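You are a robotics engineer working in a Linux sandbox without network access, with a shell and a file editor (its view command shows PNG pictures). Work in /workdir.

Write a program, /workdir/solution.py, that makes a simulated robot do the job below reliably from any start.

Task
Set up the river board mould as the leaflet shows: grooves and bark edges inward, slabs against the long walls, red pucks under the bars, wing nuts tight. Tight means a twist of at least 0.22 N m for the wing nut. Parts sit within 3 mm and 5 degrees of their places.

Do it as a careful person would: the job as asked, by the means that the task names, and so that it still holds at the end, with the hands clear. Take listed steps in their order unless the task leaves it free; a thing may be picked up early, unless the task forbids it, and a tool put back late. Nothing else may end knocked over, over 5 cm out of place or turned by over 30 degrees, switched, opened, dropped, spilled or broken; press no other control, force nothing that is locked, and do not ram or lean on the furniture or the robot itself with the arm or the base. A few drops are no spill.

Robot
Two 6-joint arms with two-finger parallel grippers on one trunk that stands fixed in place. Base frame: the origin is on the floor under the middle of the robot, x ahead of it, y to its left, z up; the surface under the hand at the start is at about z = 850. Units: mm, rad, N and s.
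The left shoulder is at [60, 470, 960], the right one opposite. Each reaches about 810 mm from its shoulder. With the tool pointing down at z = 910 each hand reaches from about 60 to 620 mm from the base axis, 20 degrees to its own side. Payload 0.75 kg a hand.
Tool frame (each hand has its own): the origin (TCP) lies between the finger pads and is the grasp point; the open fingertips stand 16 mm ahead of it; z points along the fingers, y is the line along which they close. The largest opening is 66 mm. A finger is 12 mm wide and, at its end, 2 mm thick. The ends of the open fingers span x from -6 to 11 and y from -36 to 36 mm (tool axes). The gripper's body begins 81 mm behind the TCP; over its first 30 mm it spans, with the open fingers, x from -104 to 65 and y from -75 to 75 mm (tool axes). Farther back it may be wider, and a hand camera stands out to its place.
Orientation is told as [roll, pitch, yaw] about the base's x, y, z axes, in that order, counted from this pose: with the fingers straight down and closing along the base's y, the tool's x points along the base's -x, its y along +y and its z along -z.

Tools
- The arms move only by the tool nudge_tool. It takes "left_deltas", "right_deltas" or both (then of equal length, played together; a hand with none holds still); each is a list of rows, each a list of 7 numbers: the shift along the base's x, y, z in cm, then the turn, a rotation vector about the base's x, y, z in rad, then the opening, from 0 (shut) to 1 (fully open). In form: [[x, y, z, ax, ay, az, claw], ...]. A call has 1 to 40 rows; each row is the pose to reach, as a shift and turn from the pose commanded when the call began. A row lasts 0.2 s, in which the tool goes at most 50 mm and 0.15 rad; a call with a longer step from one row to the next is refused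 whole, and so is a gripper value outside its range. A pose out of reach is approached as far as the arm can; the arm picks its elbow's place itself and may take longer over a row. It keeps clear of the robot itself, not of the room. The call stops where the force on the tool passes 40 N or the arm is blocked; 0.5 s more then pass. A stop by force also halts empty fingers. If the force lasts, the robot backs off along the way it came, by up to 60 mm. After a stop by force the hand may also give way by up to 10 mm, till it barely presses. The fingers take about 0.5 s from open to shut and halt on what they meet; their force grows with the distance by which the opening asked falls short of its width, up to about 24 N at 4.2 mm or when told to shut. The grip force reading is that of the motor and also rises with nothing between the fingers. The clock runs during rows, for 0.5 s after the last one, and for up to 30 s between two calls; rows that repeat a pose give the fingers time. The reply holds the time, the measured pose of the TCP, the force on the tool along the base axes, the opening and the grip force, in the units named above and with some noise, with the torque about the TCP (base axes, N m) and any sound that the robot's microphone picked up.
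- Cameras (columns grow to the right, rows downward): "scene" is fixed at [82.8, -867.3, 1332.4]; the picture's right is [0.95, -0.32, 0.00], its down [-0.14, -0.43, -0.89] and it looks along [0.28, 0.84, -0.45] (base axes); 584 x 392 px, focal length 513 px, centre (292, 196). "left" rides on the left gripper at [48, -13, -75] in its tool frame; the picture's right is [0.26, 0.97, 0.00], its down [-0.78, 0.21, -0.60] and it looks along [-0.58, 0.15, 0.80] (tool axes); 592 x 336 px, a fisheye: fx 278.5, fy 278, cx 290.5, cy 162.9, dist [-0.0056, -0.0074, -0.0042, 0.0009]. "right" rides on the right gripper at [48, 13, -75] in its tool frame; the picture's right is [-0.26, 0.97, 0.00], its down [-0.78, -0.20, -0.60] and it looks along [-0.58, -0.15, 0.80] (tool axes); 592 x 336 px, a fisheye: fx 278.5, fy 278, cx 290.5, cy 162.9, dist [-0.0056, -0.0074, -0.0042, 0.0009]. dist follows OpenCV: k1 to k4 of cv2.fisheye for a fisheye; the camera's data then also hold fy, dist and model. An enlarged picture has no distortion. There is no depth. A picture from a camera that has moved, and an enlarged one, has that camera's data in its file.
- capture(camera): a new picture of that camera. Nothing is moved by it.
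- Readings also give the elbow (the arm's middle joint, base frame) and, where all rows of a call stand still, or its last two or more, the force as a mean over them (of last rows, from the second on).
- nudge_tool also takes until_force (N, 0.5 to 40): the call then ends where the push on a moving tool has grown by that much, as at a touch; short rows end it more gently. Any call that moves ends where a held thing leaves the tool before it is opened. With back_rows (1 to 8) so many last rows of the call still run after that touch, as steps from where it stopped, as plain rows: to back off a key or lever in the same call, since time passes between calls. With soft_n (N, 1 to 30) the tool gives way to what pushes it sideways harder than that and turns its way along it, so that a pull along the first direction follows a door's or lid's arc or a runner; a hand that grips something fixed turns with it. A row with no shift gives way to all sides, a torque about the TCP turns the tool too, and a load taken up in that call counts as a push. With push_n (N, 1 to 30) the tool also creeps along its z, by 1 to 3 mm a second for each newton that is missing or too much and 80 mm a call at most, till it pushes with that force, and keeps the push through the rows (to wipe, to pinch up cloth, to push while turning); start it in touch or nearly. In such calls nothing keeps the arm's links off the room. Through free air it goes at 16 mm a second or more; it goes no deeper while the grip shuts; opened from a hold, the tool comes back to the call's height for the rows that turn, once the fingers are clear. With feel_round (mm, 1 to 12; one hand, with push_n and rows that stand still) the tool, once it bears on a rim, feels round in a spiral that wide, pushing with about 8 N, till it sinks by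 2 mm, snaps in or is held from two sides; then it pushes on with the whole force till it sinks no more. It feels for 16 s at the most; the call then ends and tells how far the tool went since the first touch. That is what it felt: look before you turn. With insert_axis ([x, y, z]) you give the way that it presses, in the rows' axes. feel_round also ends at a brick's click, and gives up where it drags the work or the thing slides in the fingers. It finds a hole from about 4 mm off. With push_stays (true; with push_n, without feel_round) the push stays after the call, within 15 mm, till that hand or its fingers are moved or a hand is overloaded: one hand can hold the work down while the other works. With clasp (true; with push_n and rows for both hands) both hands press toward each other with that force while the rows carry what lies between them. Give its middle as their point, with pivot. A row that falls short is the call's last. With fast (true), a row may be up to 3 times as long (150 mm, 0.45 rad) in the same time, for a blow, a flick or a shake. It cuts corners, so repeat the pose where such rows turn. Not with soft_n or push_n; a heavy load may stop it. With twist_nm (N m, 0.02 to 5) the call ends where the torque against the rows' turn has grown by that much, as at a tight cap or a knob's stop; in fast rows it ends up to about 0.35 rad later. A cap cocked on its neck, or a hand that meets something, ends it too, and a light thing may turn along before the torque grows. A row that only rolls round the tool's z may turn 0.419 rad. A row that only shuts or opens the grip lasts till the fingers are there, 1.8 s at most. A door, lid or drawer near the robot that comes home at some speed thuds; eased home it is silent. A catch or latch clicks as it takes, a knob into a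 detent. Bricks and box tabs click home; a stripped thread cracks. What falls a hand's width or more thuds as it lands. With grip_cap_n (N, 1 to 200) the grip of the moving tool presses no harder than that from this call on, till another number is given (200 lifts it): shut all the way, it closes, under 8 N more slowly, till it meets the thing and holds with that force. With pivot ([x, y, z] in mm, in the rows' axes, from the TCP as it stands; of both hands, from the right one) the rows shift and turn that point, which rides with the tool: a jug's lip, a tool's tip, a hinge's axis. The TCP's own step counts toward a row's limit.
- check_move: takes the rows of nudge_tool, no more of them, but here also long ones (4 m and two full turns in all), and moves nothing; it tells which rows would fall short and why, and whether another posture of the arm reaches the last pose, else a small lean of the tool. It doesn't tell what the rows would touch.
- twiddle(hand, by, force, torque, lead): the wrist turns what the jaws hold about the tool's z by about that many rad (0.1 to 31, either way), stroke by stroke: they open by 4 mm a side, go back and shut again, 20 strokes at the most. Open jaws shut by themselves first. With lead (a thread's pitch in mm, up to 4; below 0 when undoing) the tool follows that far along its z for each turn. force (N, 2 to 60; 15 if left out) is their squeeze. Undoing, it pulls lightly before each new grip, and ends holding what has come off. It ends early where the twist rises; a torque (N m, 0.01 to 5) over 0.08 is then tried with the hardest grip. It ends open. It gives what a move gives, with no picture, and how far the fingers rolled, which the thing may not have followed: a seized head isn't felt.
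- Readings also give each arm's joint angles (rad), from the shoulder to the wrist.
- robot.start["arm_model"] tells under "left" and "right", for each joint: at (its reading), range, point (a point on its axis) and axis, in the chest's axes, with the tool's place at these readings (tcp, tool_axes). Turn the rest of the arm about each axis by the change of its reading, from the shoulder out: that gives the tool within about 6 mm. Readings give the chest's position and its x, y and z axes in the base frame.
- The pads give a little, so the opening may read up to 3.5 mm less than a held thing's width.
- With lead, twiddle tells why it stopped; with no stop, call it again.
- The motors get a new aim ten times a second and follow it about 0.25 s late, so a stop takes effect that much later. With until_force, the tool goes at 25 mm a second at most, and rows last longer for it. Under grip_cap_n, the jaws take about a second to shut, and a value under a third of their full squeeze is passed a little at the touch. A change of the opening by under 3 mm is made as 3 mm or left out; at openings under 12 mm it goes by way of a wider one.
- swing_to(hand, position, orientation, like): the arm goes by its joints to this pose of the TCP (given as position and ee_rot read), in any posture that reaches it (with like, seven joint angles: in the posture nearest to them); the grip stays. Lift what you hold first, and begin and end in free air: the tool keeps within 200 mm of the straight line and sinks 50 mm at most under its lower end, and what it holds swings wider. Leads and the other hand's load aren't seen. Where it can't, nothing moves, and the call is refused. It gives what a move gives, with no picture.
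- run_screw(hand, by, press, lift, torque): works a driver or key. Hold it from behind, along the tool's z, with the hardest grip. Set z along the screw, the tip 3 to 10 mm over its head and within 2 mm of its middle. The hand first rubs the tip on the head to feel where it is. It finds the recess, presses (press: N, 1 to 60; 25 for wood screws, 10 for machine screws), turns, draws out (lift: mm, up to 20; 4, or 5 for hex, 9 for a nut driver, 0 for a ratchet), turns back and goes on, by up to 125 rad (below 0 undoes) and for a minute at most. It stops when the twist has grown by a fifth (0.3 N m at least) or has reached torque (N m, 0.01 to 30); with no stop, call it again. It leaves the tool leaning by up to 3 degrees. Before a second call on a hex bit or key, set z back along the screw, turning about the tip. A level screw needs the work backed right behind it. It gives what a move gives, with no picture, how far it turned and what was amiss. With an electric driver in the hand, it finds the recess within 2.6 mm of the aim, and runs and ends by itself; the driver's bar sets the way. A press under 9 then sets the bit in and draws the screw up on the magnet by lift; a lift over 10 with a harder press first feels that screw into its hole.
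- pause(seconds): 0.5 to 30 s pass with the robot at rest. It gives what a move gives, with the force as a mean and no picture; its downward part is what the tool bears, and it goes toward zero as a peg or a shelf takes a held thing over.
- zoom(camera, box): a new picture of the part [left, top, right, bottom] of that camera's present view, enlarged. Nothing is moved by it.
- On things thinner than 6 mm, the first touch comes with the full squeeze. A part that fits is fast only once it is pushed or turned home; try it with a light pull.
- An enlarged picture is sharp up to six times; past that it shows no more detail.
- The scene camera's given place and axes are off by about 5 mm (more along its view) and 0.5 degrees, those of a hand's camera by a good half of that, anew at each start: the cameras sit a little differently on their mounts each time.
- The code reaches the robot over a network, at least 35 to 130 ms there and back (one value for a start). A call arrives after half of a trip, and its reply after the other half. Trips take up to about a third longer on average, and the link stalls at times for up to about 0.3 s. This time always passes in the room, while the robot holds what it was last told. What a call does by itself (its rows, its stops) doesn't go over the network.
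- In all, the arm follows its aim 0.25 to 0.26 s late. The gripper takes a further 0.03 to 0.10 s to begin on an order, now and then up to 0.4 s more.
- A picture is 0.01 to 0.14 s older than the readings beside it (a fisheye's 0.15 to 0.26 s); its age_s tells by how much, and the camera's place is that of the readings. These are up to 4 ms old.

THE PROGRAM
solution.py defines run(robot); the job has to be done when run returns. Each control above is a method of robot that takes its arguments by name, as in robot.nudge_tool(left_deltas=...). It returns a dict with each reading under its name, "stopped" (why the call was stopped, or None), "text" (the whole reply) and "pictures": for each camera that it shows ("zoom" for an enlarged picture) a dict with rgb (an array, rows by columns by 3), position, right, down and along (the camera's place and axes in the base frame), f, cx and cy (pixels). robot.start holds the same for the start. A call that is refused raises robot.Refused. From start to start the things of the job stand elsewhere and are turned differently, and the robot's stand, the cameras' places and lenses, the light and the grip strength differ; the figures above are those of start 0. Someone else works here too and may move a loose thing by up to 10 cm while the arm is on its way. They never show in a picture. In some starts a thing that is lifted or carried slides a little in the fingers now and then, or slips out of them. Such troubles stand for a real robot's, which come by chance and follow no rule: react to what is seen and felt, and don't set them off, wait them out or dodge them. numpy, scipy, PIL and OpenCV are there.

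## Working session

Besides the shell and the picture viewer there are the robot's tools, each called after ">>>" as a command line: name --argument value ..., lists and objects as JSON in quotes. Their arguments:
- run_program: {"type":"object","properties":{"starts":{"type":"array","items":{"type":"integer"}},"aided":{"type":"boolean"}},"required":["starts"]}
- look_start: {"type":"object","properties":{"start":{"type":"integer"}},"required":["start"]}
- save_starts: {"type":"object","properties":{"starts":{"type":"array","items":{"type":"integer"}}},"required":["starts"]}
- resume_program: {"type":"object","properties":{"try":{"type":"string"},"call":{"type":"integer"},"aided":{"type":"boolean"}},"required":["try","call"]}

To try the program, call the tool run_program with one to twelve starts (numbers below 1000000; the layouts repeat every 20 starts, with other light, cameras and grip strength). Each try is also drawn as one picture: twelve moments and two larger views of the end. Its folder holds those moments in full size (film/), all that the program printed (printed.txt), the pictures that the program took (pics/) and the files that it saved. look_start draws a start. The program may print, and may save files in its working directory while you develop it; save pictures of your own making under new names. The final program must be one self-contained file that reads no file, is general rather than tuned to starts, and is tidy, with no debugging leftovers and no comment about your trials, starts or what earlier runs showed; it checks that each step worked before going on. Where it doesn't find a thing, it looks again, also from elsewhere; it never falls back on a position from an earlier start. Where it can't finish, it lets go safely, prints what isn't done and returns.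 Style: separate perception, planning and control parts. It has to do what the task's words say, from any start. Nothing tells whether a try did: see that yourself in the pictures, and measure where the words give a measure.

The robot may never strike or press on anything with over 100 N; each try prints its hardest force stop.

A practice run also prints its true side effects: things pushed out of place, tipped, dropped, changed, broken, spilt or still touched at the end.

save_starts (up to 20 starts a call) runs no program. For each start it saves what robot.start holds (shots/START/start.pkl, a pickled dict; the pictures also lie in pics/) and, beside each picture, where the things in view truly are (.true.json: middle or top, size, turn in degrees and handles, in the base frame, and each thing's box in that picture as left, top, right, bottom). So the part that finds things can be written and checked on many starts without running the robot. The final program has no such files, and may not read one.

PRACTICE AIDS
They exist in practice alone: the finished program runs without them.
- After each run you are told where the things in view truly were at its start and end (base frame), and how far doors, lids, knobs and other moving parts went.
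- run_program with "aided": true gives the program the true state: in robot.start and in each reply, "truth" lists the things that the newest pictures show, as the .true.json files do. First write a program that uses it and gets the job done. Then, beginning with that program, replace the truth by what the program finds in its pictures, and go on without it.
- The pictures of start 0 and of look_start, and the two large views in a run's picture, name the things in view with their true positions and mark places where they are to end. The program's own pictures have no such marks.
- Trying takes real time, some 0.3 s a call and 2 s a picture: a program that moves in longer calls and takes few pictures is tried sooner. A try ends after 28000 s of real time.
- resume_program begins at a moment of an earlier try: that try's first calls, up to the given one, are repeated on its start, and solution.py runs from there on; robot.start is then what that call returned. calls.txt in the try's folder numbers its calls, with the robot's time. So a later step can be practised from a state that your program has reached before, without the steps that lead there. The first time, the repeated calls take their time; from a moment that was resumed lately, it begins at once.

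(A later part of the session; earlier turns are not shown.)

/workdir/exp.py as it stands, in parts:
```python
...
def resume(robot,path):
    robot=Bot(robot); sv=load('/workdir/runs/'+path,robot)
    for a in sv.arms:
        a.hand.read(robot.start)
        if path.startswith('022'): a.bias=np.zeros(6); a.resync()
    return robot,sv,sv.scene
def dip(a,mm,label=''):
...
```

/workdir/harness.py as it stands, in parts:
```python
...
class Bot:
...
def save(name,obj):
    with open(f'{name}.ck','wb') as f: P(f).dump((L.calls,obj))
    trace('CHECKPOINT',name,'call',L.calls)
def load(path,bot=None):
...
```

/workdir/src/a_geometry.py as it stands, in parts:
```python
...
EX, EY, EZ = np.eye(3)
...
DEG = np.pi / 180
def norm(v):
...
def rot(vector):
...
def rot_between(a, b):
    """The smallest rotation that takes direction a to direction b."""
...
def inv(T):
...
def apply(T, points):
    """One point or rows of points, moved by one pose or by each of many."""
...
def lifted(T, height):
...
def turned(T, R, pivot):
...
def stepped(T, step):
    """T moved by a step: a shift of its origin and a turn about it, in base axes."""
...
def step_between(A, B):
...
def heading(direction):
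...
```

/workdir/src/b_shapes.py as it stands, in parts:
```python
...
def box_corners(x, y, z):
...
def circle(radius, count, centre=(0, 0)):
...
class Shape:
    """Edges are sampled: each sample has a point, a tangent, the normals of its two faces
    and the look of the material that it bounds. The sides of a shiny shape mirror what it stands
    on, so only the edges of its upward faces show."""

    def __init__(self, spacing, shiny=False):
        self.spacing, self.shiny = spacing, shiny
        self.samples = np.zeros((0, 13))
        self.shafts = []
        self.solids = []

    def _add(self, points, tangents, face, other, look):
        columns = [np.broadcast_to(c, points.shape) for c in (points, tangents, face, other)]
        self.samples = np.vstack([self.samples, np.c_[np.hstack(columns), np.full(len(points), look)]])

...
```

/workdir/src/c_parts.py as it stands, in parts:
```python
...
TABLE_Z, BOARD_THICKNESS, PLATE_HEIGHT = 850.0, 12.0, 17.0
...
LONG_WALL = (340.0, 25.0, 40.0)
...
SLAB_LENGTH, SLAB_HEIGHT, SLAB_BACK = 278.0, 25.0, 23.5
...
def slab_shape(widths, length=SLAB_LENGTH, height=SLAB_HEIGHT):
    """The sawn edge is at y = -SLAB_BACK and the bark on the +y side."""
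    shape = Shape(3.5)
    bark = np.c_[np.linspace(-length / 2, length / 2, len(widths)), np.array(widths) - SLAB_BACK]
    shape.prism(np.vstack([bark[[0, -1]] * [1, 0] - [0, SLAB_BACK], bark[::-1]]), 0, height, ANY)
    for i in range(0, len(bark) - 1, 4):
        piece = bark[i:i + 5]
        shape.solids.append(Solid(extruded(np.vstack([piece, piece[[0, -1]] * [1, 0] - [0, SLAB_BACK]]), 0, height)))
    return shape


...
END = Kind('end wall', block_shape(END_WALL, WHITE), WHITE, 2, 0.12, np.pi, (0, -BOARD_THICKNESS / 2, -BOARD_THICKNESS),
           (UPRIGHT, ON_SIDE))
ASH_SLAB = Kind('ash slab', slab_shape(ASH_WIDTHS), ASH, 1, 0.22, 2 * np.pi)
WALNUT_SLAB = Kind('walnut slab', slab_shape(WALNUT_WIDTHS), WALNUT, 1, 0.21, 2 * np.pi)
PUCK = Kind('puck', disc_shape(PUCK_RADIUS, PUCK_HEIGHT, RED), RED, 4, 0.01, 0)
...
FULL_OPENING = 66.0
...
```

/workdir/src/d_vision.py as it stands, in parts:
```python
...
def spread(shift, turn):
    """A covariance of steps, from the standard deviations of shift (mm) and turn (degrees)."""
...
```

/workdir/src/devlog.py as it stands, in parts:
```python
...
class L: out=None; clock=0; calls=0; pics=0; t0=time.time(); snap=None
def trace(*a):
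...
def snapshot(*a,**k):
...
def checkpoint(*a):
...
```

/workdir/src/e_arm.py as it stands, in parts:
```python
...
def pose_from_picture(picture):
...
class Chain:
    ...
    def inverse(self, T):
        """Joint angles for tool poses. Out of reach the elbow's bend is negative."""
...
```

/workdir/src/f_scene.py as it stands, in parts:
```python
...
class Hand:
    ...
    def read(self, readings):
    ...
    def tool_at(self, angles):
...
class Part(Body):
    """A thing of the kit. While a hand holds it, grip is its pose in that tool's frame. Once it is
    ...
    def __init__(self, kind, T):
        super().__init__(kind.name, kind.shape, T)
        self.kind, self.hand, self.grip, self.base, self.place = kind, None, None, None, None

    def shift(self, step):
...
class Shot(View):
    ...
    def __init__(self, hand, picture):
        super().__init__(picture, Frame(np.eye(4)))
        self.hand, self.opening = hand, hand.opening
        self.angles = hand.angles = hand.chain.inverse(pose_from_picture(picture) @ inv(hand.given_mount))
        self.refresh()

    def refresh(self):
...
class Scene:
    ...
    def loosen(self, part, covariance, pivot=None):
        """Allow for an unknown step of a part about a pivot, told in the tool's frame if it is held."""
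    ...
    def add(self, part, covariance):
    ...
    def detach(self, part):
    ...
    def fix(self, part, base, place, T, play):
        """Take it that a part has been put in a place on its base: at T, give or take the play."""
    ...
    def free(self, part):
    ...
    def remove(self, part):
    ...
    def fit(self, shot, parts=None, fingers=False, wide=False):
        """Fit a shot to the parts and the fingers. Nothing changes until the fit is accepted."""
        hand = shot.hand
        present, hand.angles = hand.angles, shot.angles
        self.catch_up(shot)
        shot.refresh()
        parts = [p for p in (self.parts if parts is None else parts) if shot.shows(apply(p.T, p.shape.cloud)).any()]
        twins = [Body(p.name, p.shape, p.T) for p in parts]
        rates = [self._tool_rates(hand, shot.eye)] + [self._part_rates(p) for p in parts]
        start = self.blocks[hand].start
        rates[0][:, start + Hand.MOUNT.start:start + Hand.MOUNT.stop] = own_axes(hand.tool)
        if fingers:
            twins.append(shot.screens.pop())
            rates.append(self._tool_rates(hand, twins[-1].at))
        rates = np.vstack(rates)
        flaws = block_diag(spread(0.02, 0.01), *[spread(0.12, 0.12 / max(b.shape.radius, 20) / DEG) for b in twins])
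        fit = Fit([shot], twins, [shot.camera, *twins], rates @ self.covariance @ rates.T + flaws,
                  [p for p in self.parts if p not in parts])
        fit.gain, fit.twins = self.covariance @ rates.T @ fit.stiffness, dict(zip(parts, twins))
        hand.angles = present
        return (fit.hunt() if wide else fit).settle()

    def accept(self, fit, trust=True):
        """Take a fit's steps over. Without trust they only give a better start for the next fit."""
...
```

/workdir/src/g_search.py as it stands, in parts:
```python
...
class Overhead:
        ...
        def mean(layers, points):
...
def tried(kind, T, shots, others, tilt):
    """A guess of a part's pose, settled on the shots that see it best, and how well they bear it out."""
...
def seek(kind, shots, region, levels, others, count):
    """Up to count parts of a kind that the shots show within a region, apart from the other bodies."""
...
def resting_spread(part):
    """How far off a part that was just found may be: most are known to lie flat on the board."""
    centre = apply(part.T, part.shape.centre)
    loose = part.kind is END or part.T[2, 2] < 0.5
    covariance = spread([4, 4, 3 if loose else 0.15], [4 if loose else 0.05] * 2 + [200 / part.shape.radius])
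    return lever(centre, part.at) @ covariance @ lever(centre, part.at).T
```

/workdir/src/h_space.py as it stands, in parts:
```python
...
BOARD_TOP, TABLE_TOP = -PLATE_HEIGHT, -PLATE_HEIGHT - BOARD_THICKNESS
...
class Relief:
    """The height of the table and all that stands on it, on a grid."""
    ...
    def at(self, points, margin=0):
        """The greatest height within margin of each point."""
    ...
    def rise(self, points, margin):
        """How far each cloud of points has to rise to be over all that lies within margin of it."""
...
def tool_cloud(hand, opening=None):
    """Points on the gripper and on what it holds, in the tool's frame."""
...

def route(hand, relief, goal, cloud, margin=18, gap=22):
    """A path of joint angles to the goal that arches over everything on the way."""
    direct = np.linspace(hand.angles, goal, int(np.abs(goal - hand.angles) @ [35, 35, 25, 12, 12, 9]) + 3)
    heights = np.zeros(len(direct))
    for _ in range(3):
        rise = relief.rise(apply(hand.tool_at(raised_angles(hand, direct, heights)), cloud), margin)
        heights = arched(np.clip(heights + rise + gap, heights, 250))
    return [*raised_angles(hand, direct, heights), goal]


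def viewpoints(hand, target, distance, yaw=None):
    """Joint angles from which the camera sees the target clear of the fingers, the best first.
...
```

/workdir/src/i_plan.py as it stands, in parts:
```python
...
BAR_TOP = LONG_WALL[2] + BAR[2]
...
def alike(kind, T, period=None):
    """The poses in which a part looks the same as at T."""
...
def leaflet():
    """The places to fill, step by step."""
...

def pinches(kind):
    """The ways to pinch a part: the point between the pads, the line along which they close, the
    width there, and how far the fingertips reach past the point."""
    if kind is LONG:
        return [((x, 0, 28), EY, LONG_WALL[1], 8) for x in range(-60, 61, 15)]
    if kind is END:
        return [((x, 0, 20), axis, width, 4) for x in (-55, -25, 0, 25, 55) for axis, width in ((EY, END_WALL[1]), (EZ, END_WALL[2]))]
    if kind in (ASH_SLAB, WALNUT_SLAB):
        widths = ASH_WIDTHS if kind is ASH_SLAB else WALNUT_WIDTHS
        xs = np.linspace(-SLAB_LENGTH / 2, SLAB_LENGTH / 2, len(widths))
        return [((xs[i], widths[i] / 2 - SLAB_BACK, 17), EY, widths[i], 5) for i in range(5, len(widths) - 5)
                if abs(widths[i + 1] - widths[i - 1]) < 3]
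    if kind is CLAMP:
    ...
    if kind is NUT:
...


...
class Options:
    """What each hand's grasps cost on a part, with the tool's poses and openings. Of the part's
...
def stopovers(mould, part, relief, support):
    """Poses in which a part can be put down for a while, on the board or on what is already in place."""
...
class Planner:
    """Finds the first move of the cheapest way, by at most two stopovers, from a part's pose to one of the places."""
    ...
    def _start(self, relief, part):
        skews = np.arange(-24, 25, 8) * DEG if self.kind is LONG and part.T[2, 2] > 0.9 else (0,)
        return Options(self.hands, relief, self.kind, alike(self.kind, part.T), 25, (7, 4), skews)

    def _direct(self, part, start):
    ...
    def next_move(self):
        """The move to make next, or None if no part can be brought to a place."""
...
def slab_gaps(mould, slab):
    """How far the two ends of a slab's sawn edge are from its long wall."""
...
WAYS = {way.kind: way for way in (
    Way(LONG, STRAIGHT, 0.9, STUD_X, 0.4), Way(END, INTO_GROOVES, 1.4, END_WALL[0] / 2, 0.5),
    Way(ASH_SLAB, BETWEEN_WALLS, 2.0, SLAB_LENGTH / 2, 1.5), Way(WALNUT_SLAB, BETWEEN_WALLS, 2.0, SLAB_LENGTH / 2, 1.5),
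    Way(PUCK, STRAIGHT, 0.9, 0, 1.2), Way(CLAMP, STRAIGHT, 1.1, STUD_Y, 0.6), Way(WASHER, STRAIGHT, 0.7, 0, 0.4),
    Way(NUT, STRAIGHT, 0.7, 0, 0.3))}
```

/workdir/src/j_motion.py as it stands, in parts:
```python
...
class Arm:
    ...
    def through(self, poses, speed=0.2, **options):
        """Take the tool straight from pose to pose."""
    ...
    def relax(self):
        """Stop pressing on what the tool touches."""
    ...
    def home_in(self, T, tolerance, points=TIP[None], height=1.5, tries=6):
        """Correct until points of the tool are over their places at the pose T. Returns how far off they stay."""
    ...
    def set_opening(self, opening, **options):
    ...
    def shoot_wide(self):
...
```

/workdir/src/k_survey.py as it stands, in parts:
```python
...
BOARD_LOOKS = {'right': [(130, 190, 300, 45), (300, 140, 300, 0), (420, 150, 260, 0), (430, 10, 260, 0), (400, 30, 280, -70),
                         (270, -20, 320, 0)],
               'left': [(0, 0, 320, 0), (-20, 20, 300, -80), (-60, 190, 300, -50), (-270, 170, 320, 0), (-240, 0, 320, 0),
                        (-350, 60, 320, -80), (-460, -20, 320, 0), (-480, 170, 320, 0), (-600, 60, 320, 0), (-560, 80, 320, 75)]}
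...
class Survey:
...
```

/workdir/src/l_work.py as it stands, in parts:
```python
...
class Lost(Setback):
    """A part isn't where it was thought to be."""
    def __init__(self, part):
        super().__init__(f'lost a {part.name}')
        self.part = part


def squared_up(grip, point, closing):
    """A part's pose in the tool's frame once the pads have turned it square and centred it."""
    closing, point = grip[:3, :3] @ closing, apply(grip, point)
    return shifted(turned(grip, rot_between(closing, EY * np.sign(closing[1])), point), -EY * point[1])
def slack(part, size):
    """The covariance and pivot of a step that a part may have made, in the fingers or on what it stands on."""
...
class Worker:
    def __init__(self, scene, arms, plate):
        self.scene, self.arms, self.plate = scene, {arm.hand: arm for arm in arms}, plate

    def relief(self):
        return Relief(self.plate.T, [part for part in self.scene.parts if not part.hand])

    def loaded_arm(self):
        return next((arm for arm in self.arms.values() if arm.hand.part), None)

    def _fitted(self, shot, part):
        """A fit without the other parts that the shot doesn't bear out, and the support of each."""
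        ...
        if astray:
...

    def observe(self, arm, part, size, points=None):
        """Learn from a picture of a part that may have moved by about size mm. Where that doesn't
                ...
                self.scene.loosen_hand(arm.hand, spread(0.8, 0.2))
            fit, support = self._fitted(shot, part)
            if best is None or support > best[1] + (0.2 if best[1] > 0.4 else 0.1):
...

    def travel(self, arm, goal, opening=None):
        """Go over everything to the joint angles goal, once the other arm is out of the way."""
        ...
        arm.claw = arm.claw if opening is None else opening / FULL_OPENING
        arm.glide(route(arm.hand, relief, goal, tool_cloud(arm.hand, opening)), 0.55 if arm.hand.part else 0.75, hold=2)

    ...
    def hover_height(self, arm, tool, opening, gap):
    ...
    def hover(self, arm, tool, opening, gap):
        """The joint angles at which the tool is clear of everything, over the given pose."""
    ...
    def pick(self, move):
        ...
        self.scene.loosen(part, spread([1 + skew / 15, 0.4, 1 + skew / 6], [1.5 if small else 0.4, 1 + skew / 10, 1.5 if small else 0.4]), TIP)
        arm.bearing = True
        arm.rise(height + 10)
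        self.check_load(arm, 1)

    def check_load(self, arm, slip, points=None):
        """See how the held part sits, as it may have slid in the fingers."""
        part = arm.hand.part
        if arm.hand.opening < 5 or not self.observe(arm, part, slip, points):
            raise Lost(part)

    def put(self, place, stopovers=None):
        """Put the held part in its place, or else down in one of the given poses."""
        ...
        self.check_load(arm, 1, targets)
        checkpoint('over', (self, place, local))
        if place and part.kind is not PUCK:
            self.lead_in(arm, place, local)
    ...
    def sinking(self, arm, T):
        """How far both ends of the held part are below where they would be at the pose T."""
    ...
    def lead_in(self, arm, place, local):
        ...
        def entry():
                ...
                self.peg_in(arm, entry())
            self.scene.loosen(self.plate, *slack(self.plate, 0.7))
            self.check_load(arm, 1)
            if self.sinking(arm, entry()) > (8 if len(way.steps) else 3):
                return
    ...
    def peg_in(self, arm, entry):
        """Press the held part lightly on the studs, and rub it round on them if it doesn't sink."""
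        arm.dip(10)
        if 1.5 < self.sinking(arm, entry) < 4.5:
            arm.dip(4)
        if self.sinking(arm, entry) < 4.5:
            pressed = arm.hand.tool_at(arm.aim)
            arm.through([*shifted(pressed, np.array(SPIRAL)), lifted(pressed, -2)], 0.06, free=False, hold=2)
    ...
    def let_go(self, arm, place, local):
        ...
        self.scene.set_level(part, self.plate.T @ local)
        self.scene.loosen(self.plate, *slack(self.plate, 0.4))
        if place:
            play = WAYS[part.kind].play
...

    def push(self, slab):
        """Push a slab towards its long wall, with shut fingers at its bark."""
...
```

```bash
cd /workdir && python3 - <<'E'
def edit(p,*pairs):
    s=open(p).read()
    for a,b in pairs:
        assert s.count(a)==1,(p,a,s.count(a)); s=s.replace(a,b)
    open(p,'w').write(s)
open('ed.py','w').write('''def edit(p,*pairs):
    p='/workdir/src/'+p; s=open(p).read()
    for a,b in pairs:
        assert s.count(a)==1,(p,a,s.count(a)); s=s.replace(a,b)
    open(p,'w').write(s)
def between(p,a,b,new):
    p='/workdir/src/'+p; s=open(p).read(); i=s.index(a); j=s.index(b,i) if b else len(s); open(p,'w').write(s[:i]+new+s[j:])
''')
edit('src/f_scene.py',
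("""        self.hand, self.opening = hand, hand.opening
        self.angles = hand.angles = hand.chain.inverse(pose_from_picture(picture) @ inv(hand.given_mount))
""","""        self.hand, self.opening, self.angles = hand, hand.opening, hand.angles
"""),
("""        flaws = block_diag(spread(0.02, 0.01), *[spread(0.12, 0.12 / max(b.shape.radius, 20) / DEG) for b in twins])
""","""        flaws = block_diag(spread(0.02, 0.01), *[spread(b.shape.flaw, b.shape.flaw / max(b.shape.radius, 20) / DEG) for b in twins])
"""),
("self.kind, self.hand, self.grip, self.base, self.place = kind, None, None, None, None","self.kind, self.hand, self.grip, self.base, self.place = kind, None, None, None, None\n        self.setbacks, self.tight = 0, False"))
edit('src/b_shapes.py',
("""on, so only the edges of its upward faces show.\"\"\"

    def __init__(self, spacing, shiny=False):
        self.spacing, self.shiny = spacing, shiny""","""on, so only the edges of its upward faces show. The flaw tells how far off its edges may seem.\"\"\"

    def __init__(self, spacing, shiny=False, flaw=0.15):
        self.spacing, self.shiny, self.flaw = spacing, shiny, flaw"""))
edit('src/c_parts.py',("    shape = Shape(3.5)\n","    shape = Shape(3.5, flaw=0.7)\n"))
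edit('src/i_plan.py',
("""        return Options(self.hands, relief, self.kind, alike(self.kind, part.T), 25, (7, 4), skews)
""","""        options = Options(self.hands, relief, self.kind, alike(self.kind, part.T), 25, (7, 4), skews)
        options.costs += np.random.default_rng(part.setbacks).random(len(options.costs)) * max(part.setbacks - 1, 0)
        return options
"""),
("def pinches(kind):",'''def misplacement(mould, part, place):
    """The step from a place to a part's pose, in the mould's axes. Turns that don't show are left out."""
    poses = alike(part.kind, place.T)
    steps = np.array([step_between(T, inv(mould) @ part.T) for T in poses])
    step = steps[np.linalg.norm(steps[:, 3:], axis=1).argmin()]
    return step * [1, 1, 1, 1, 1, part.shape.radius > 50]


def pinches(kind):'''))
edit('src/l_work.py',
("""        self.scene, self.arms, self.plate = scene, {arm.hand: arm for arm in arms}, plate
""","""        self.scene, self.arms, self.plate = scene, {arm.hand: arm for arm in arms}, plate
        self.taken_at, self.taken_width = None, 0
"""),
("""    def loaded_arm(self):""",'''    def jostled(self, size):
        """Allow for the mould's having been pushed by about size mm."""
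        self.scene.loosen(self.plate, *slack(self.plate, size))
        for part in self.scene.parts:
            if part.place:
                self.scene.loosen(part, *slack(part, min(size / 4, 0.3)))

    def loaded_arm(self):'''),
("""        arm.bearing = True
""","""        arm.bearing, self.taken_at, self.taken_width = True, hand.tool, hand.opening
"""),
("if arm.hand.opening < 5 or not self.observe","if not self.holds(arm) or not self.observe"),
("""    def check_load(self, arm, slip, points=None):""",'''    def holds(self, arm):
        return abs(arm.hand.opening - self.taken_width) < 5

    def check_load(self, arm, slip, points=None):'''),
("""            self.scene.loosen(self.plate, *slack(self.plate, 0.7))
            self.check_load(arm, 1)
            if self.sinking(arm, entry()) > (8 if len(way.steps) else 3):""","""            self.jostled(0.7)
            self.check_load(arm, 1)
            if self.sinking(arm, entry()) > (8 if len(way.steps) else 3):"""),
("""        arm.dip(10)
        if 1.5 < self.sinking(arm, entry) < 4.5:
            arm.dip(4)
        if self.sinking(arm, entry) < 4.5:
""","""        arm.dip((6 if arm.hand.part.shape.radius > 50 else 4) - self.sinking(arm, entry))
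        if 2 < self.sinking(arm, entry) < 4.5:
            arm.dip(4)
        if self.sinking(arm, entry) < 4.5:
"""),
("""        self.scene.loosen(self.plate, *slack(self.plate, 0.4))
""","""        self.jostled(0.4)
"""),
("""        self.scene.loosen(self.plate, *slack(self.plate, 0.7))
        if not self.observe(arm, slab, 1):""","""        self.jostled(1.2)
        if not self.observe(arm, slab, 1):"""),
("""    def push(self, slab):""",'''    def put_back(self, arm):
        """Let go of a part whose pose in the fingers isn't known, low over the spot that it was taken from."""
        hand, part = arm.hand, arm.hand.part
        tool = lifted(self.taken_at, 3 if part.shape.radius > 50 else 9)
        self.travel(arm, self.hover(arm, tool, None, 30), gap=22 + part.shape.radius / 4)
        arm.home_in(hand.tool_at(self.hover(arm, tool, None, 30)), 4, height=10, tries=2)
        arm.through([tool], 0.1)
        self.drop(arm)

    def drop(self, arm):
        """Open the fingers and take it that the hand is empty."""
        self.scene.detach(arm.hand.part)
        arm.bearing = False
        arm.set_opening(max(arm.hand.opening + 8, 14))
        arm.rise(50)

    def push(self, slab):'''),
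("def travel(self, arm, goal, opening=None):","def travel(self, arm, goal, opening=None, gap=22):"),
("tool_cloud(arm.hand, opening)), 0.55","tool_cloud(arm.hand, opening), gap), 0.55"))
edit('src/h_space.py',("def route(hand, relief, goal, cloud, margin=18, gap=22):","def route(hand, relief, goal, cloud, gap=22, margin=18):"))
E
cat > src/m_refind.py <<'E'
from l_work import *
# ======================================================================================
# Control 4: looking for parts that have gone astray
# ======================================================================================


def fallen(kind, T, relief):
    """The pose in which a part comes to rest if it is let fall from T."""
    up = np.abs(T[2, :3]).argmax()
    centre = apply(T, kind.shape.centre)
    T = turned(T, rot_between(T[:3, up] * np.sign(T[2, up]), EZ), centre)
    points = apply(T, kind.shape.cloud)
    points[:, 2] = relief.at(points) - (points[:, 2] - points[:, 2].min())
    planes = ConvexHull(np.vstack([points, centre - 900 * EZ]), qhull_options='QJ').equations
    planes = planes[planes[:, 2] > 0.3]
    heights = -(planes[:, :2] @ centre[:2] + planes[:, 3]) / planes[:, 2]
    T = turned(T, rot_between(EZ, planes[heights.argmin(), :3]), centre)
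    return lifted(T, relief.rise(apply(T, kind.shape.cloud), 0))


class Finder:
    def __init__(self, worker):
        self.worker, self.scene, self.plate = worker, worker.scene, worker.plate

    def look(self, target, distance, yaw, arm=None):
        """A wide picture of a point, by the given arm or else by the nearer one."""
        arm = arm or min(self.worker.arms.values(), key=lambda arm: norm(arm.chain.shoulder - target) + 80 * arm.parked)
        goals = viewpoints(arm.hand, target, distance, yaw * DEG)
        if not goals:
            return []
        self.worker.travel(arm, goals[0], FULL_OPENING)
        shot = arm.shoot_wide()
        fit = self.worker.fitted(shot, None)[0]
        if fit.support()[0] > 0.45:
            self.scene.accept(fit)
        snapshot(shot.refresh(), self.scene.parts + shot.screens, 'look')
        return [shot]

    def levels(self, kind, region):
        """The heights that a part may lie on within a region."""
        board = self.plate.at[2] - PLATE_HEIGHT
        low, high = region.min(0), region.max(0)
        heights = self.worker.relief().at(box_corners(np.linspace(low[0], high[0], 40), np.linspace(low[1], high[1], 40), (0,)))
        mould = [self.plate.at[2] + z for z in (0, SLAB_HEIGHT, LONG_WALL[2], BAR_TOP, TABLE_TOP)]
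        return [board + h for h in kind.heights] + [z for z in mould if (np.abs(heights - z) < 1.5).mean() > 0.004]

    def take_in(self, bodies, kind, shots):
        parts = [Part(kind, body.T) for body in bodies]
        for part in parts:
            self.scene.add(part, resting_spread(part))
            trace('   found', pp_(part))
        for shot in shots if parts else []:
            fit = self.worker.fitted(shot, parts[0])[0]
            if fit.support()[0] > 0.45:
                self.scene.accept(fit)
        return parts

    def where_it_fell(self, kind, T, shots):
        """The best of the poses that a part may have come to after a fall from T, if the shots bear it out."""
        relief, random, results = self.worker.relief(), np.random.default_rng(0), []
        for scatter in np.linspace(0, 1, 24):
            step = random.normal(size=6) * scatter * [10, 10, 0, 0, 0, 8 / kind.shape.radius]
            rolled = turned(T, rot(T[:3, 0] * random.choice([0, 0, 0, 1, -1]) * np.pi / 2), apply(T, kind.shape.centre))
            results.append(tried(kind, fallen(kind, stepped(rolled, step), relief), shots, self.scene.parts, 3))
        return max(results, key=lambda result: result[0])

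    def refind(self, lost):
        """Look for a part round where it was last known to be. Returns it, or None."""
        kind, centre = lost.kind, apply(lost.T, lost.shape.centre)
        self.scene.remove(lost)
        centre[2] = self.worker.relief().at(centre) + 10
        region = np.c_[circle(135, 16, centre[:2]), np.zeros(16)]
        shots, distance = [], 330 if kind.shape.radius > 50 else 260
        for looks in ([(0, 0, 0), (0, 0, 80)], [(60, 70, 0), (-70, 60, -70), (-60, -70, 0), (70, -60, 70)]):
            shots += [shot for x, y, yaw in looks for shot in self.look(centre + [x, y, 0], distance, yaw)]
            shots = [shot.refresh() for shot in shots]
            results = [(tried(kind, body.T, shots, self.scene.parts, 1)[0], body)
                       for body in seek(kind, shots, region, self.levels(kind, region), list(self.scene.parts), 1)]
            if not results or results[0][0] < 0.75:
                results.append(self.where_it_fell(kind, lost.T, shots))
            support, body = max(results, key=lambda result: result[0])
            trace('   refind', [round(r[0], 2) for r in results])
            if support > (0.7 if len(looks) == 2 else 0.55):
                part = self.take_in([body], kind, shots)[0]
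                part.setbacks = lost.setbacks
                return part
        return None

    def sweep(self, kind, count, attempt):
        """Look over the whole board for so many more parts of a kind."""
        shots = []
        for arm in reversed(self.worker.arms.values()):
            for x, y, distance, yaw in BOARD_LOOKS[arm.hand.name]:
                shots += self.look(apply(self.plate.T, (x + 30 * attempt, y - 25 * attempt, 0)), distance - 40, yaw + 25 * attempt, arm)
            region = apply(self.plate.T, box_corners((-720, 560), (-130, 260), (0,)))
            bodies = seek(kind, [shot.refresh() for shot in shots], region, self.levels(kind, region), list(self.scene.parts), count)
            if self.take_in(bodies, kind, shots):
                return True
        return False
E
cat > src/o_job.py <<'E'
from m_refind import *
# ======================================================================================
# The job
# ======================================================================================

MOST_SETBACKS = 14


class Unfinished(Exception):
    """The job can't be taken any further."""


class Job:
    def __init__(self, robot):
        self.scene, self.steps = Scene(robot.start), leaflet()
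        self.arms = [Arm(robot, self.scene, hand) for hand in self.scene.hands]
        self.worker = self.finder = None

    def begin(self):
        survey = Survey(self.scene, self.arms)
        survey.run()
        self.worker = Worker(self.scene, self.arms, survey.plate)
        self.finder = Finder(self.worker)

    def occupant(self, place):
        return next((part for part in self.scene.parts if part.place is place), None)

    def adopt(self, part, places):
        """Take a part that was found again as placed, if it lies in a vacant place."""
        for place in places:
            if place.kind is part.kind and not self.occupant(place):
                step = misplacement(self.worker.plate.T, part, place)
                step[:3] -= place.offset * np.clip(step[:3] @ place.offset / max(place.offset @ place.offset, 1), 0, 1.3)
                if norm(step[:3]) < 3 and norm(step[3:]) < (5 if part.shape.radius > 50 else 12) * DEG:
                    self.scene.fix(part, self.worker.plate, place, part.T, WAYS[part.kind].play)

    def bring(self, vacant):
        """Make one move that takes a part to, or nearer to, one of the vacant places."""
        kind = vacant[0].kind
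        vacant = [place for place in vacant if place.kind is kind]
        if not any(part.kind is kind and not part.place for part in self.scene.parts):
            if not any(self.finder.sweep(kind, len(vacant), attempt) for attempt in range(3)):
                raise Unfinished(f'no {kind.name} was found')
        move = Planner(self.scene, self.worker.plate, kind, vacant).next_move()
        if move is None:
            raise Lost(next(part for part in self.scene.parts if part.kind is kind and not part.place))
        trace('=== move', move.part.name, move.hand.name, 'place' if move.place else 'stop', round(move.cost, 1), move.point, 'lean', round(np.arccos(-(move.part.T @ move.grasp)[2, 2]) / DEG))
        try:
            self.worker.pick(move)
            self.worker.put(move.place, move.stopover)
        except Setback:
            move.part.setbacks += 1
            raise

    def advance(self, places):
        """Do the next thing that a step of the leaflet still needs. Returns False if it needs nothing."""
        mould = self.worker.plate.T
        for part in filter(None, map(self.occupant, places)):
            if part.kind in (ASH_SLAB, WALNUT_SLAB) and slab_gaps(mould, part).max() > 1.7:
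                self.worker.push(part)
                return True
            if part.kind is PUCK and norm(misplacement(mould, part, part.place)[:2]) > 1.8:
                self.scene.free(part)
        vacant = [place for place in places if not self.occupant(place)]
        if vacant:
            self.bring(vacant)
        return bool(vacant)

    def recover(self, setback, places):
        """Get the hands empty and clear after a setback, and find what was lost."""
        worker, lost = self.worker, setback.part if isinstance(setback, Lost) else None
        worker.jostled(1.5)
        for arm in self.arms:
            if not arm.parked:
                arm.relax()
        arm = worker.loaded_arm()
        if arm:
            part = arm.hand.part
            if arm.hand.opening < 1:
                worker.drop(arm)
                lost = part
            else:
                arm.rise(worker.hover_height(arm, arm.hand.tool, None, 15))
                if worker.holds(arm) and worker.observe(arm, part, 3):
                    worker.put(None, stopovers(worker.plate.T, part, worker.relief(), worker.relief(placed_only=True)))
                    return
                worker.put_back(arm)
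                lost = part
        for arm in self.arms:
            if not arm.parked:
                arm.rise(worker.hover_height(arm, arm.hand.tool, None, 15))
        if lost in self.scene.parts:
            found = self.finder.refind(lost)
            if found:
                self.adopt(found, places)

    def complete(self, places):
        setback, setbacks = None, 0
        for _ in range(60):
            checkpoint('s', (self, places, setback))
            try:
                if setback:
                    self.recover(setback, places)
                    setback = None
                elif not self.advance(places):
                    return
            except Setback as new:
                trace('!!! SETBACK', new)
                setback, setbacks = new, setbacks + 1
                if setbacks > MOST_SETBACKS:
                    break
        raise Unfinished(f'the {places[0].kind.name}s would not go in place')
E
python3 - <<'E'
from ed import *
edit('l_work.py',("""    def relief(self):
        return Relief(self.plate.T, [part for part in self.scene.parts if not part.hand])""","""    def relief(self, placed_only=False):
        return Relief(self.plate.T, [p for p in self.scene.parts if p.place or p is self.plate or not (p.hand or placed_only)])"""),
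("def _fitted(","def fitted("),("self._fitted(","self.fitted("),
("        checkpoint('over', (self, place, local))\n",""))
edit('m_refind.py',("pp_(part)","part.name, part.at, heading(part.T[:3, 0]) / DEG, part.T[:3, 2]"))
edit('g_search.py',("loose = part.kind is END or part.T[2, 2] < 0.5","loose = part.kind is END or part.T[2, 2] < 0.9999"))
E
cat > drive.py <<'E'
from exp import *
from o_job import *
def setup(robot):
    robot=Bot(robot); L.ck=lambda n,o: save(f'c{L.calls}',o); return robot
def report(job):
    for p in job.scene.parts:
        if p.place: trace('FINAL',p.name,misplacement(job.worker.plate.T,p,p.place)*[1,1,1,57,57,57])
def fresh(robot,n=7):
    job=Job(setup(robot)); job.begin()
    for places in job.steps[:n]: job.complete(places)
    report(job)
def again(robot,path,n=7):
    job,places,setback=load('/workdir/runs/'+path,setup(robot))
    if setback: job.recover(setback,places)
    for places in job.steps[job.steps.index(places):n]: job.complete(places)
    report(job)
E
python3 - <<'E'
s=open('/workdir/src/l_work.py').read()
s=s.replace("""        self.part = part

""","""        self.part = part

    def __reduce__(self):  # dev
        return Lost, (self.part,)  # dev

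""",1); open('/workdir/src/l_work.py','w').write(s)
E
cat > solution.py <<'E'
import sys; sys.path.insert(0,'/workdir')
from drive import *
def run(robot): fresh(robot,6)
E
python3 -c "import drive"; sed -i 's/CHECKPOINT/CK/' harness.py
```

```text
(no output)
```

>>> run_program --starts '[0,1,3,5]'

```text
start 0: the program crashed; ended at 303 s after 127 calls; force stops 0; side effects: none; picture: runs/030_start0/film.png
truly, at the start (base frame, mm): long mould wall middle [527.0, 10.0, 882.0], turned -96.0 degrees; end wall middle [379.0, 487.0, 882.0], turned -62.0 degrees; clamp bar middle [390.0, -199.0, 870.0], turned -96.0 degrees; long mould wall middle [586.0, 4.0, 882.0], turned 84.0 degrees; end wall middle [566.0, 546.0, 876.0], turned -59.0 degrees; clamp bar middle [384.0, -259.0, 870.0], turned -96.0 degrees; walnut slab middle [455.0, 250.0, 874.0], turned 174.0 degrees; ash slab middle [465.0, 341.0, 874.0], turned 174.0 degrees; pressure puck middle [283.0, -309.0, 869.0], turned -96.0 degrees; wide washer middle [278.0, -361.0, 871.0], turned -96.0 degrees; pressure puck middle [353.0, -316.0, 869.0], turned -96.0 degrees; wide washer middle [347.0, -368.0, 871.0], turned -96.0 degrees; pressure puck middle [433.0, -328.0, 869.0], turned 84.0 degrees; wide washer middle [417.0, -375.0, 871.0], turned -96.0 degrees; pressure puck middle [546.0, -366.0, 869.0], turned -24.0 degrees; wide washer middle [487.0, -383.0, 871.0], turned -96.0 degrees
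truly, at the end (base frame, mm): long mould wall middle [550.0, 29.0, 882.0], turned -95.0 degrees; end wall middle [379.0, 487.0, 882.0], turned -62.0 degrees; clamp bar middle [390.0, -199.0, 870.0], turned -96.0 degrees; long mould wall middle [586.0, 4.0, 882.0], turned 84.0 degrees; end wall middle [566.0, 546.0, 876.0], turned -59.0 degrees; clamp bar middle [384.0, -259.0, 870.0], turned -96.0 degrees; walnut slab middle [455.0, 250.0, 874.0], turned 174.0 degrees; ash slab middle [465.0, 341.0, 874.0], turned 174.0 degrees; pressure puck middle [283.0, -309.0, 869.0], turned -96.0 degrees; wide washer middle [278.0, -361.0, 871.0], turned -96.0 degrees; pressure puck middle [353.0, -316.0, 869.0], turned -96.0 degrees; wide washer middle [347.0, -368.0, 871.0], turned -96.0 degrees; pressure puck middle [433.0, -328.0, 869.0], turned 84.0 degrees; wide washer middle [417.0, -375.0, 871.0], turned -96.0 degrees; pressure puck middle [546.0, -366.0, 869.0], turned -24.0 degrees; wide washer middle [487.0, -383.0, 871.0], turned -96.0 degrees
Traceback (most recent call last):
  File "solution.py", line 3, in run
    def run(robot): fresh(robot,6)
                    ~~~~~^^^^^^^^^
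  File "/workdir/drive.py", line 10, in fresh
    for places in job.steps[:n]: job.complete(places)
                                 ~~~~~~~~~~~~^^^^^^^^
  File "/workdir/src/o_job.py", line 112, in complete
    raise Unfinished(f'the {places[0].kind.name}s would not go in place')
o_job.Unfinished: the long walls would not go in place

start 1: the program crashed; ended at 1189 s after 821 calls; force stops 3, the hardest at 40 N; side effects: rm wall1 is still touched; picture: runs/030_start1/film.png
truly, at the start (base frame, mm): long mould wall middle [577.0, 110.0, 882.0], turned -96.0 degrees; end wall middle [483.0, 527.0, 882.0], turned -96.0 degrees; clamp bar middle [440.0, -99.0, 870.0], turned -96.0 degrees; long mould wall middle [636.0, 104.0, 882.0], turned 84.0 degrees; end wall middle [568.0, 571.0, 882.0], turned -96.0 degrees; clamp bar middle [434.0, -159.0, 870.0], turned -96.0 degrees; walnut slab middle [505.0, 350.0, 874.0], turned 174.0 degrees; ash slab middle [515.0, 441.0, 874.0], turned 174.0 degrees; pressure puck middle [333.0, -209.0, 869.0], turned -96.0 degrees; wide washer middle [328.0, -261.0, 871.0], turned -96.0 degrees; pressure puck middle [403.0, -216.0, 869.0], turned -96.0 degrees; wide washer middle [397.0, -268.0, 871.0], turned -96.0 degrees; pressure puck middle [472.0, -223.0, 869.0], turned -96.0 degrees; wide washer middle [467.0, -275.0, 871.0], turned -96.0 degrees; pressure puck middle [577.0, -223.0, 869.0], turned -26.0 degrees; wide washer middle [537.0, -283.0, 871.0], turned -96.0 degrees
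truly, at the end (base frame, mm): long mould wall middle [332.0, 131.0, 899.0], turned -93.0 degrees; end wall middle [483.0, 527.0, 882.0], turned -96.0 degrees; clamp bar middle [440.0, -99.0, 870.0], turned -96.0 degrees; long mould wall middle [515.0, 119.0, 985.0], turned 86.0 degrees; end wall middle [568.0, 571.0, 882.0], turned -96.0 degrees; clamp bar middle [434.0, -159.0, 870.0], turned -96.0 degrees; walnut slab middle [505.0, 350.0, 874.0], turned 174.0 degrees; ash slab middle [515.0, 441.0, 874.0], turned 174.0 degrees; pressure puck middle [333.0, -209.0, 869.0], turned -96.0 degrees; wide washer middle [328.0, -261.0, 871.0], turned -96.0 degrees; pressure puck middle [403.0, -216.0, 869.0], turned -96.0 degrees; wide washer middle [397.0, -269.0, 871.0], turned -96.0 degrees; pressure puck middle [472.0, -223.0, 869.0], turned -96.0 degrees; pressure puck middle [577.0, -223.0, 869.0], turned -26.0 degrees; wing nut middle [321.0, -324.0, 872.0], turned -96.0 degrees; wing nut middle [391.0, -331.0, 872.0], turned -96.0 degrees
Traceback (most recent call last):
  File "solution.py", line 3, in run
    def run(robot): fresh(robot,6)
                    ~~~~~^^^^^^^^^
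  File "/workdir/drive.py", line 10, in fresh
    for places in job.steps[:n]: job.complete(places)
                                 ~~~~~~~~~~~~^^^^^^^^
  File "/workdir/src/o_job.py", line 112, in complete
    raise Unfinished(f'the {places[0].kind.name}s would not go in place')
o_job.Unfinished: the long walls would not go in place

start 3: the program ran to its end; ended at 1285 s after 762 calls; force stops 0; side effects: none; picture: runs/030_start3/film.png
truly, at the start (base frame, mm): long mould wall middle [527.0, 10.0, 882.0], turned -96.0 degrees; end wall middle [433.0, 427.0, 882.0], turned -96.0 degrees; clamp bar middle [390.0, -199.0, 870.0], turned -96.0 degrees; long mould wall middle [586.0, 4.0, 882.0], turned 84.0 degrees; end wall middle [553.0, 543.0, 877.0], turned 45.0 degrees; clamp bar middle [384.0, -259.0, 870.0], turned -96.0 degrees; walnut slab middle [455.0, 250.0, 874.0], turned 174.0 degrees; ash slab middle [465.0, 341.0, 874.0], turned 174.0 degrees; pressure puck middle [283.0, -309.0, 869.0], turned -96.0 degrees; wide washer middle [278.0, -361.0, 871.0], turned -96.0 degrees; pressure puck middle [353.0, -316.0, 869.0], turned -96.0 degrees; wide washer middle [347.0, -368.0, 871.0], turned -96.0 degrees; pressure puck middle [436.0, -331.0, 869.0], turned 6.0 degrees; wide washer middle [417.0, -375.0, 871.0], turned -96.0 degrees; pressure puck middle [518.0, -349.0, 869.0], turned 44.0 degrees; wide washer middle [487.0, -383.0, 871.0], turned -96.0 degrees
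truly, at the end (base frame, mm): long mould wall middle [289.0, 35.0, 899.0], turned -96.0 degrees; end wall middle [392.0, 174.0, 899.0], turned -97.0 degrees; clamp bar middle [369.0, -55.0, 927.0], turned -96.0 degrees; long mould wall middle [464.0, 15.0, 899.0], turned 84.0 degrees; end wall middle [361.0, -125.0, 899.0], turned -97.0 degrees; clamp bar middle [386.0, 103.0, 927.0], turned 84.0 degrees; walnut slab middle [329.0, 32.0, 891.0], turned -96.0 degrees; ash slab middle [423.0, 18.0, 891.0], turned 83.0 degrees; pressure puck middle [421.0, -61.0, 911.0], turned -12.0 degrees; wide washer middle [455.0, -65.0, 936.0], turned 120.0 degrees; pressure puck middle [315.0, -49.0, 911.0], turned -174.0 degrees; wide washer middle [281.0, -45.0, 936.0], turned 67.0 degrees; pressure puck middle [438.0, 99.0, 911.0], turned -122.0 degrees; wide washer middle [298.0, 113.0, 936.0], turned -27.0 degrees; wide washer middle [472.0, 94.0, 936.0], turned -35.0 degrees; wing nut middle [341.0, -431.0, 872.0], turned -96.0 degrees

start 5: the program crashed; ended at 899 s after 529 calls; force stops 2, the hardest at 40 N; side effects: rm slab1 is still touched; picture: runs/030_start5/film.png
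truly, at the start (base frame, mm): long mould wall middle [577.0, 60.0, 882.0], turned -96.0 degrees; end wall middle [483.0, 477.0, 882.0], turned -96.0 degrees; clamp bar middle [440.0, -149.0, 870.0], turned -96.0 degrees; long mould wall middle [636.0, 54.0, 882.0], turned 84.0 degrees; end wall middle [583.0, 543.0, 882.0], turned -73.0 degrees; clamp bar middle [434.0, -209.0, 870.0], turned -96.0 degrees; walnut slab middle [505.0, 300.0, 874.0], turned 174.0 degrees; ash slab middle [515.0, 391.0, 874.0], turned 174.0 degrees; pressure puck middle [333.0, -259.0, 869.0], turned -96.0 degrees; wide washer middle [328.0, -311.0, 871.0], turned -96.0 degrees; pressure puck middle [403.0, -266.0, 869.0], turned -96.0 degrees; wide washer middle [397.0, -319.0, 871.0], turned -96.0 degrees; pressure puck middle [472.0, -273.0, 869.0], turned -96.0 degrees; wide washer middle [467.0, -326.0, 871.0], turned -96.0 degrees; pressure puck middle [568.0, -359.0, 869.0], turned 144.0 degrees; wide washer middle [537.0, -333.0, 871.0], turned -96.0 degrees
truly, at the end (base frame, mm): long mould wall middle [337.0, 84.0, 899.0], turned -95.0 degrees; end wall middle [439.0, 227.0, 899.0], turned -95.0 degrees; clamp bar middle [440.0, -149.0, 870.0], turned -96.0 degrees; long mould wall middle [513.0, 69.0, 899.0], turned 85.0 degrees; end wall middle [411.0, -73.0, 899.0], turned -95.0 degrees; clamp bar middle [434.0, -209.0, 870.0], turned -96.0 degrees; walnut slab middle [377.0, 81.0, 891.0], turned -95.0 degrees; ash slab middle [563.0, 453.0, 874.0], turned 171.0 degrees; pressure puck middle [333.0, -259.0, 869.0], turned -96.0 degrees; wide washer middle [328.0, -311.0, 871.0], turned -96.0 degrees; pressure puck middle [403.0, -266.0, 869.0], turned -96.0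 degrees; wide washer middle [397.0, -318.0, 871.0], turned -96.0 degrees; pressure puck middle [472.0, -273.0, 869.0], turned -96.0 degrees; wide washer middle [467.0, -326.0, 871.0], turned -96.0 degrees; pressure puck middle [568.0, -359.0, 869.0], turned 144.0 degrees; wide washer middle [537.0, -333.0, 871.0], turned -96.0 degrees
Traceback (most recent call last):
  File "solution.py", line 3, in run
    def run(robot): fresh(robot,6)
                    ~~~~~^^^^^^^^^
  File "/workdir/drive.py", line 10, in fresh
    for places in job.steps[:n]: job.complete(places)
                                 ~~~~~~~~~~~~^^^^^^^^
  File "/workdir/src/o_job.py", line 112, in complete
    raise Unfinished(f'the {places[0].kind.name}s would not go in place')
o_job.Unfinished: the walnut slabs would not go in place
```

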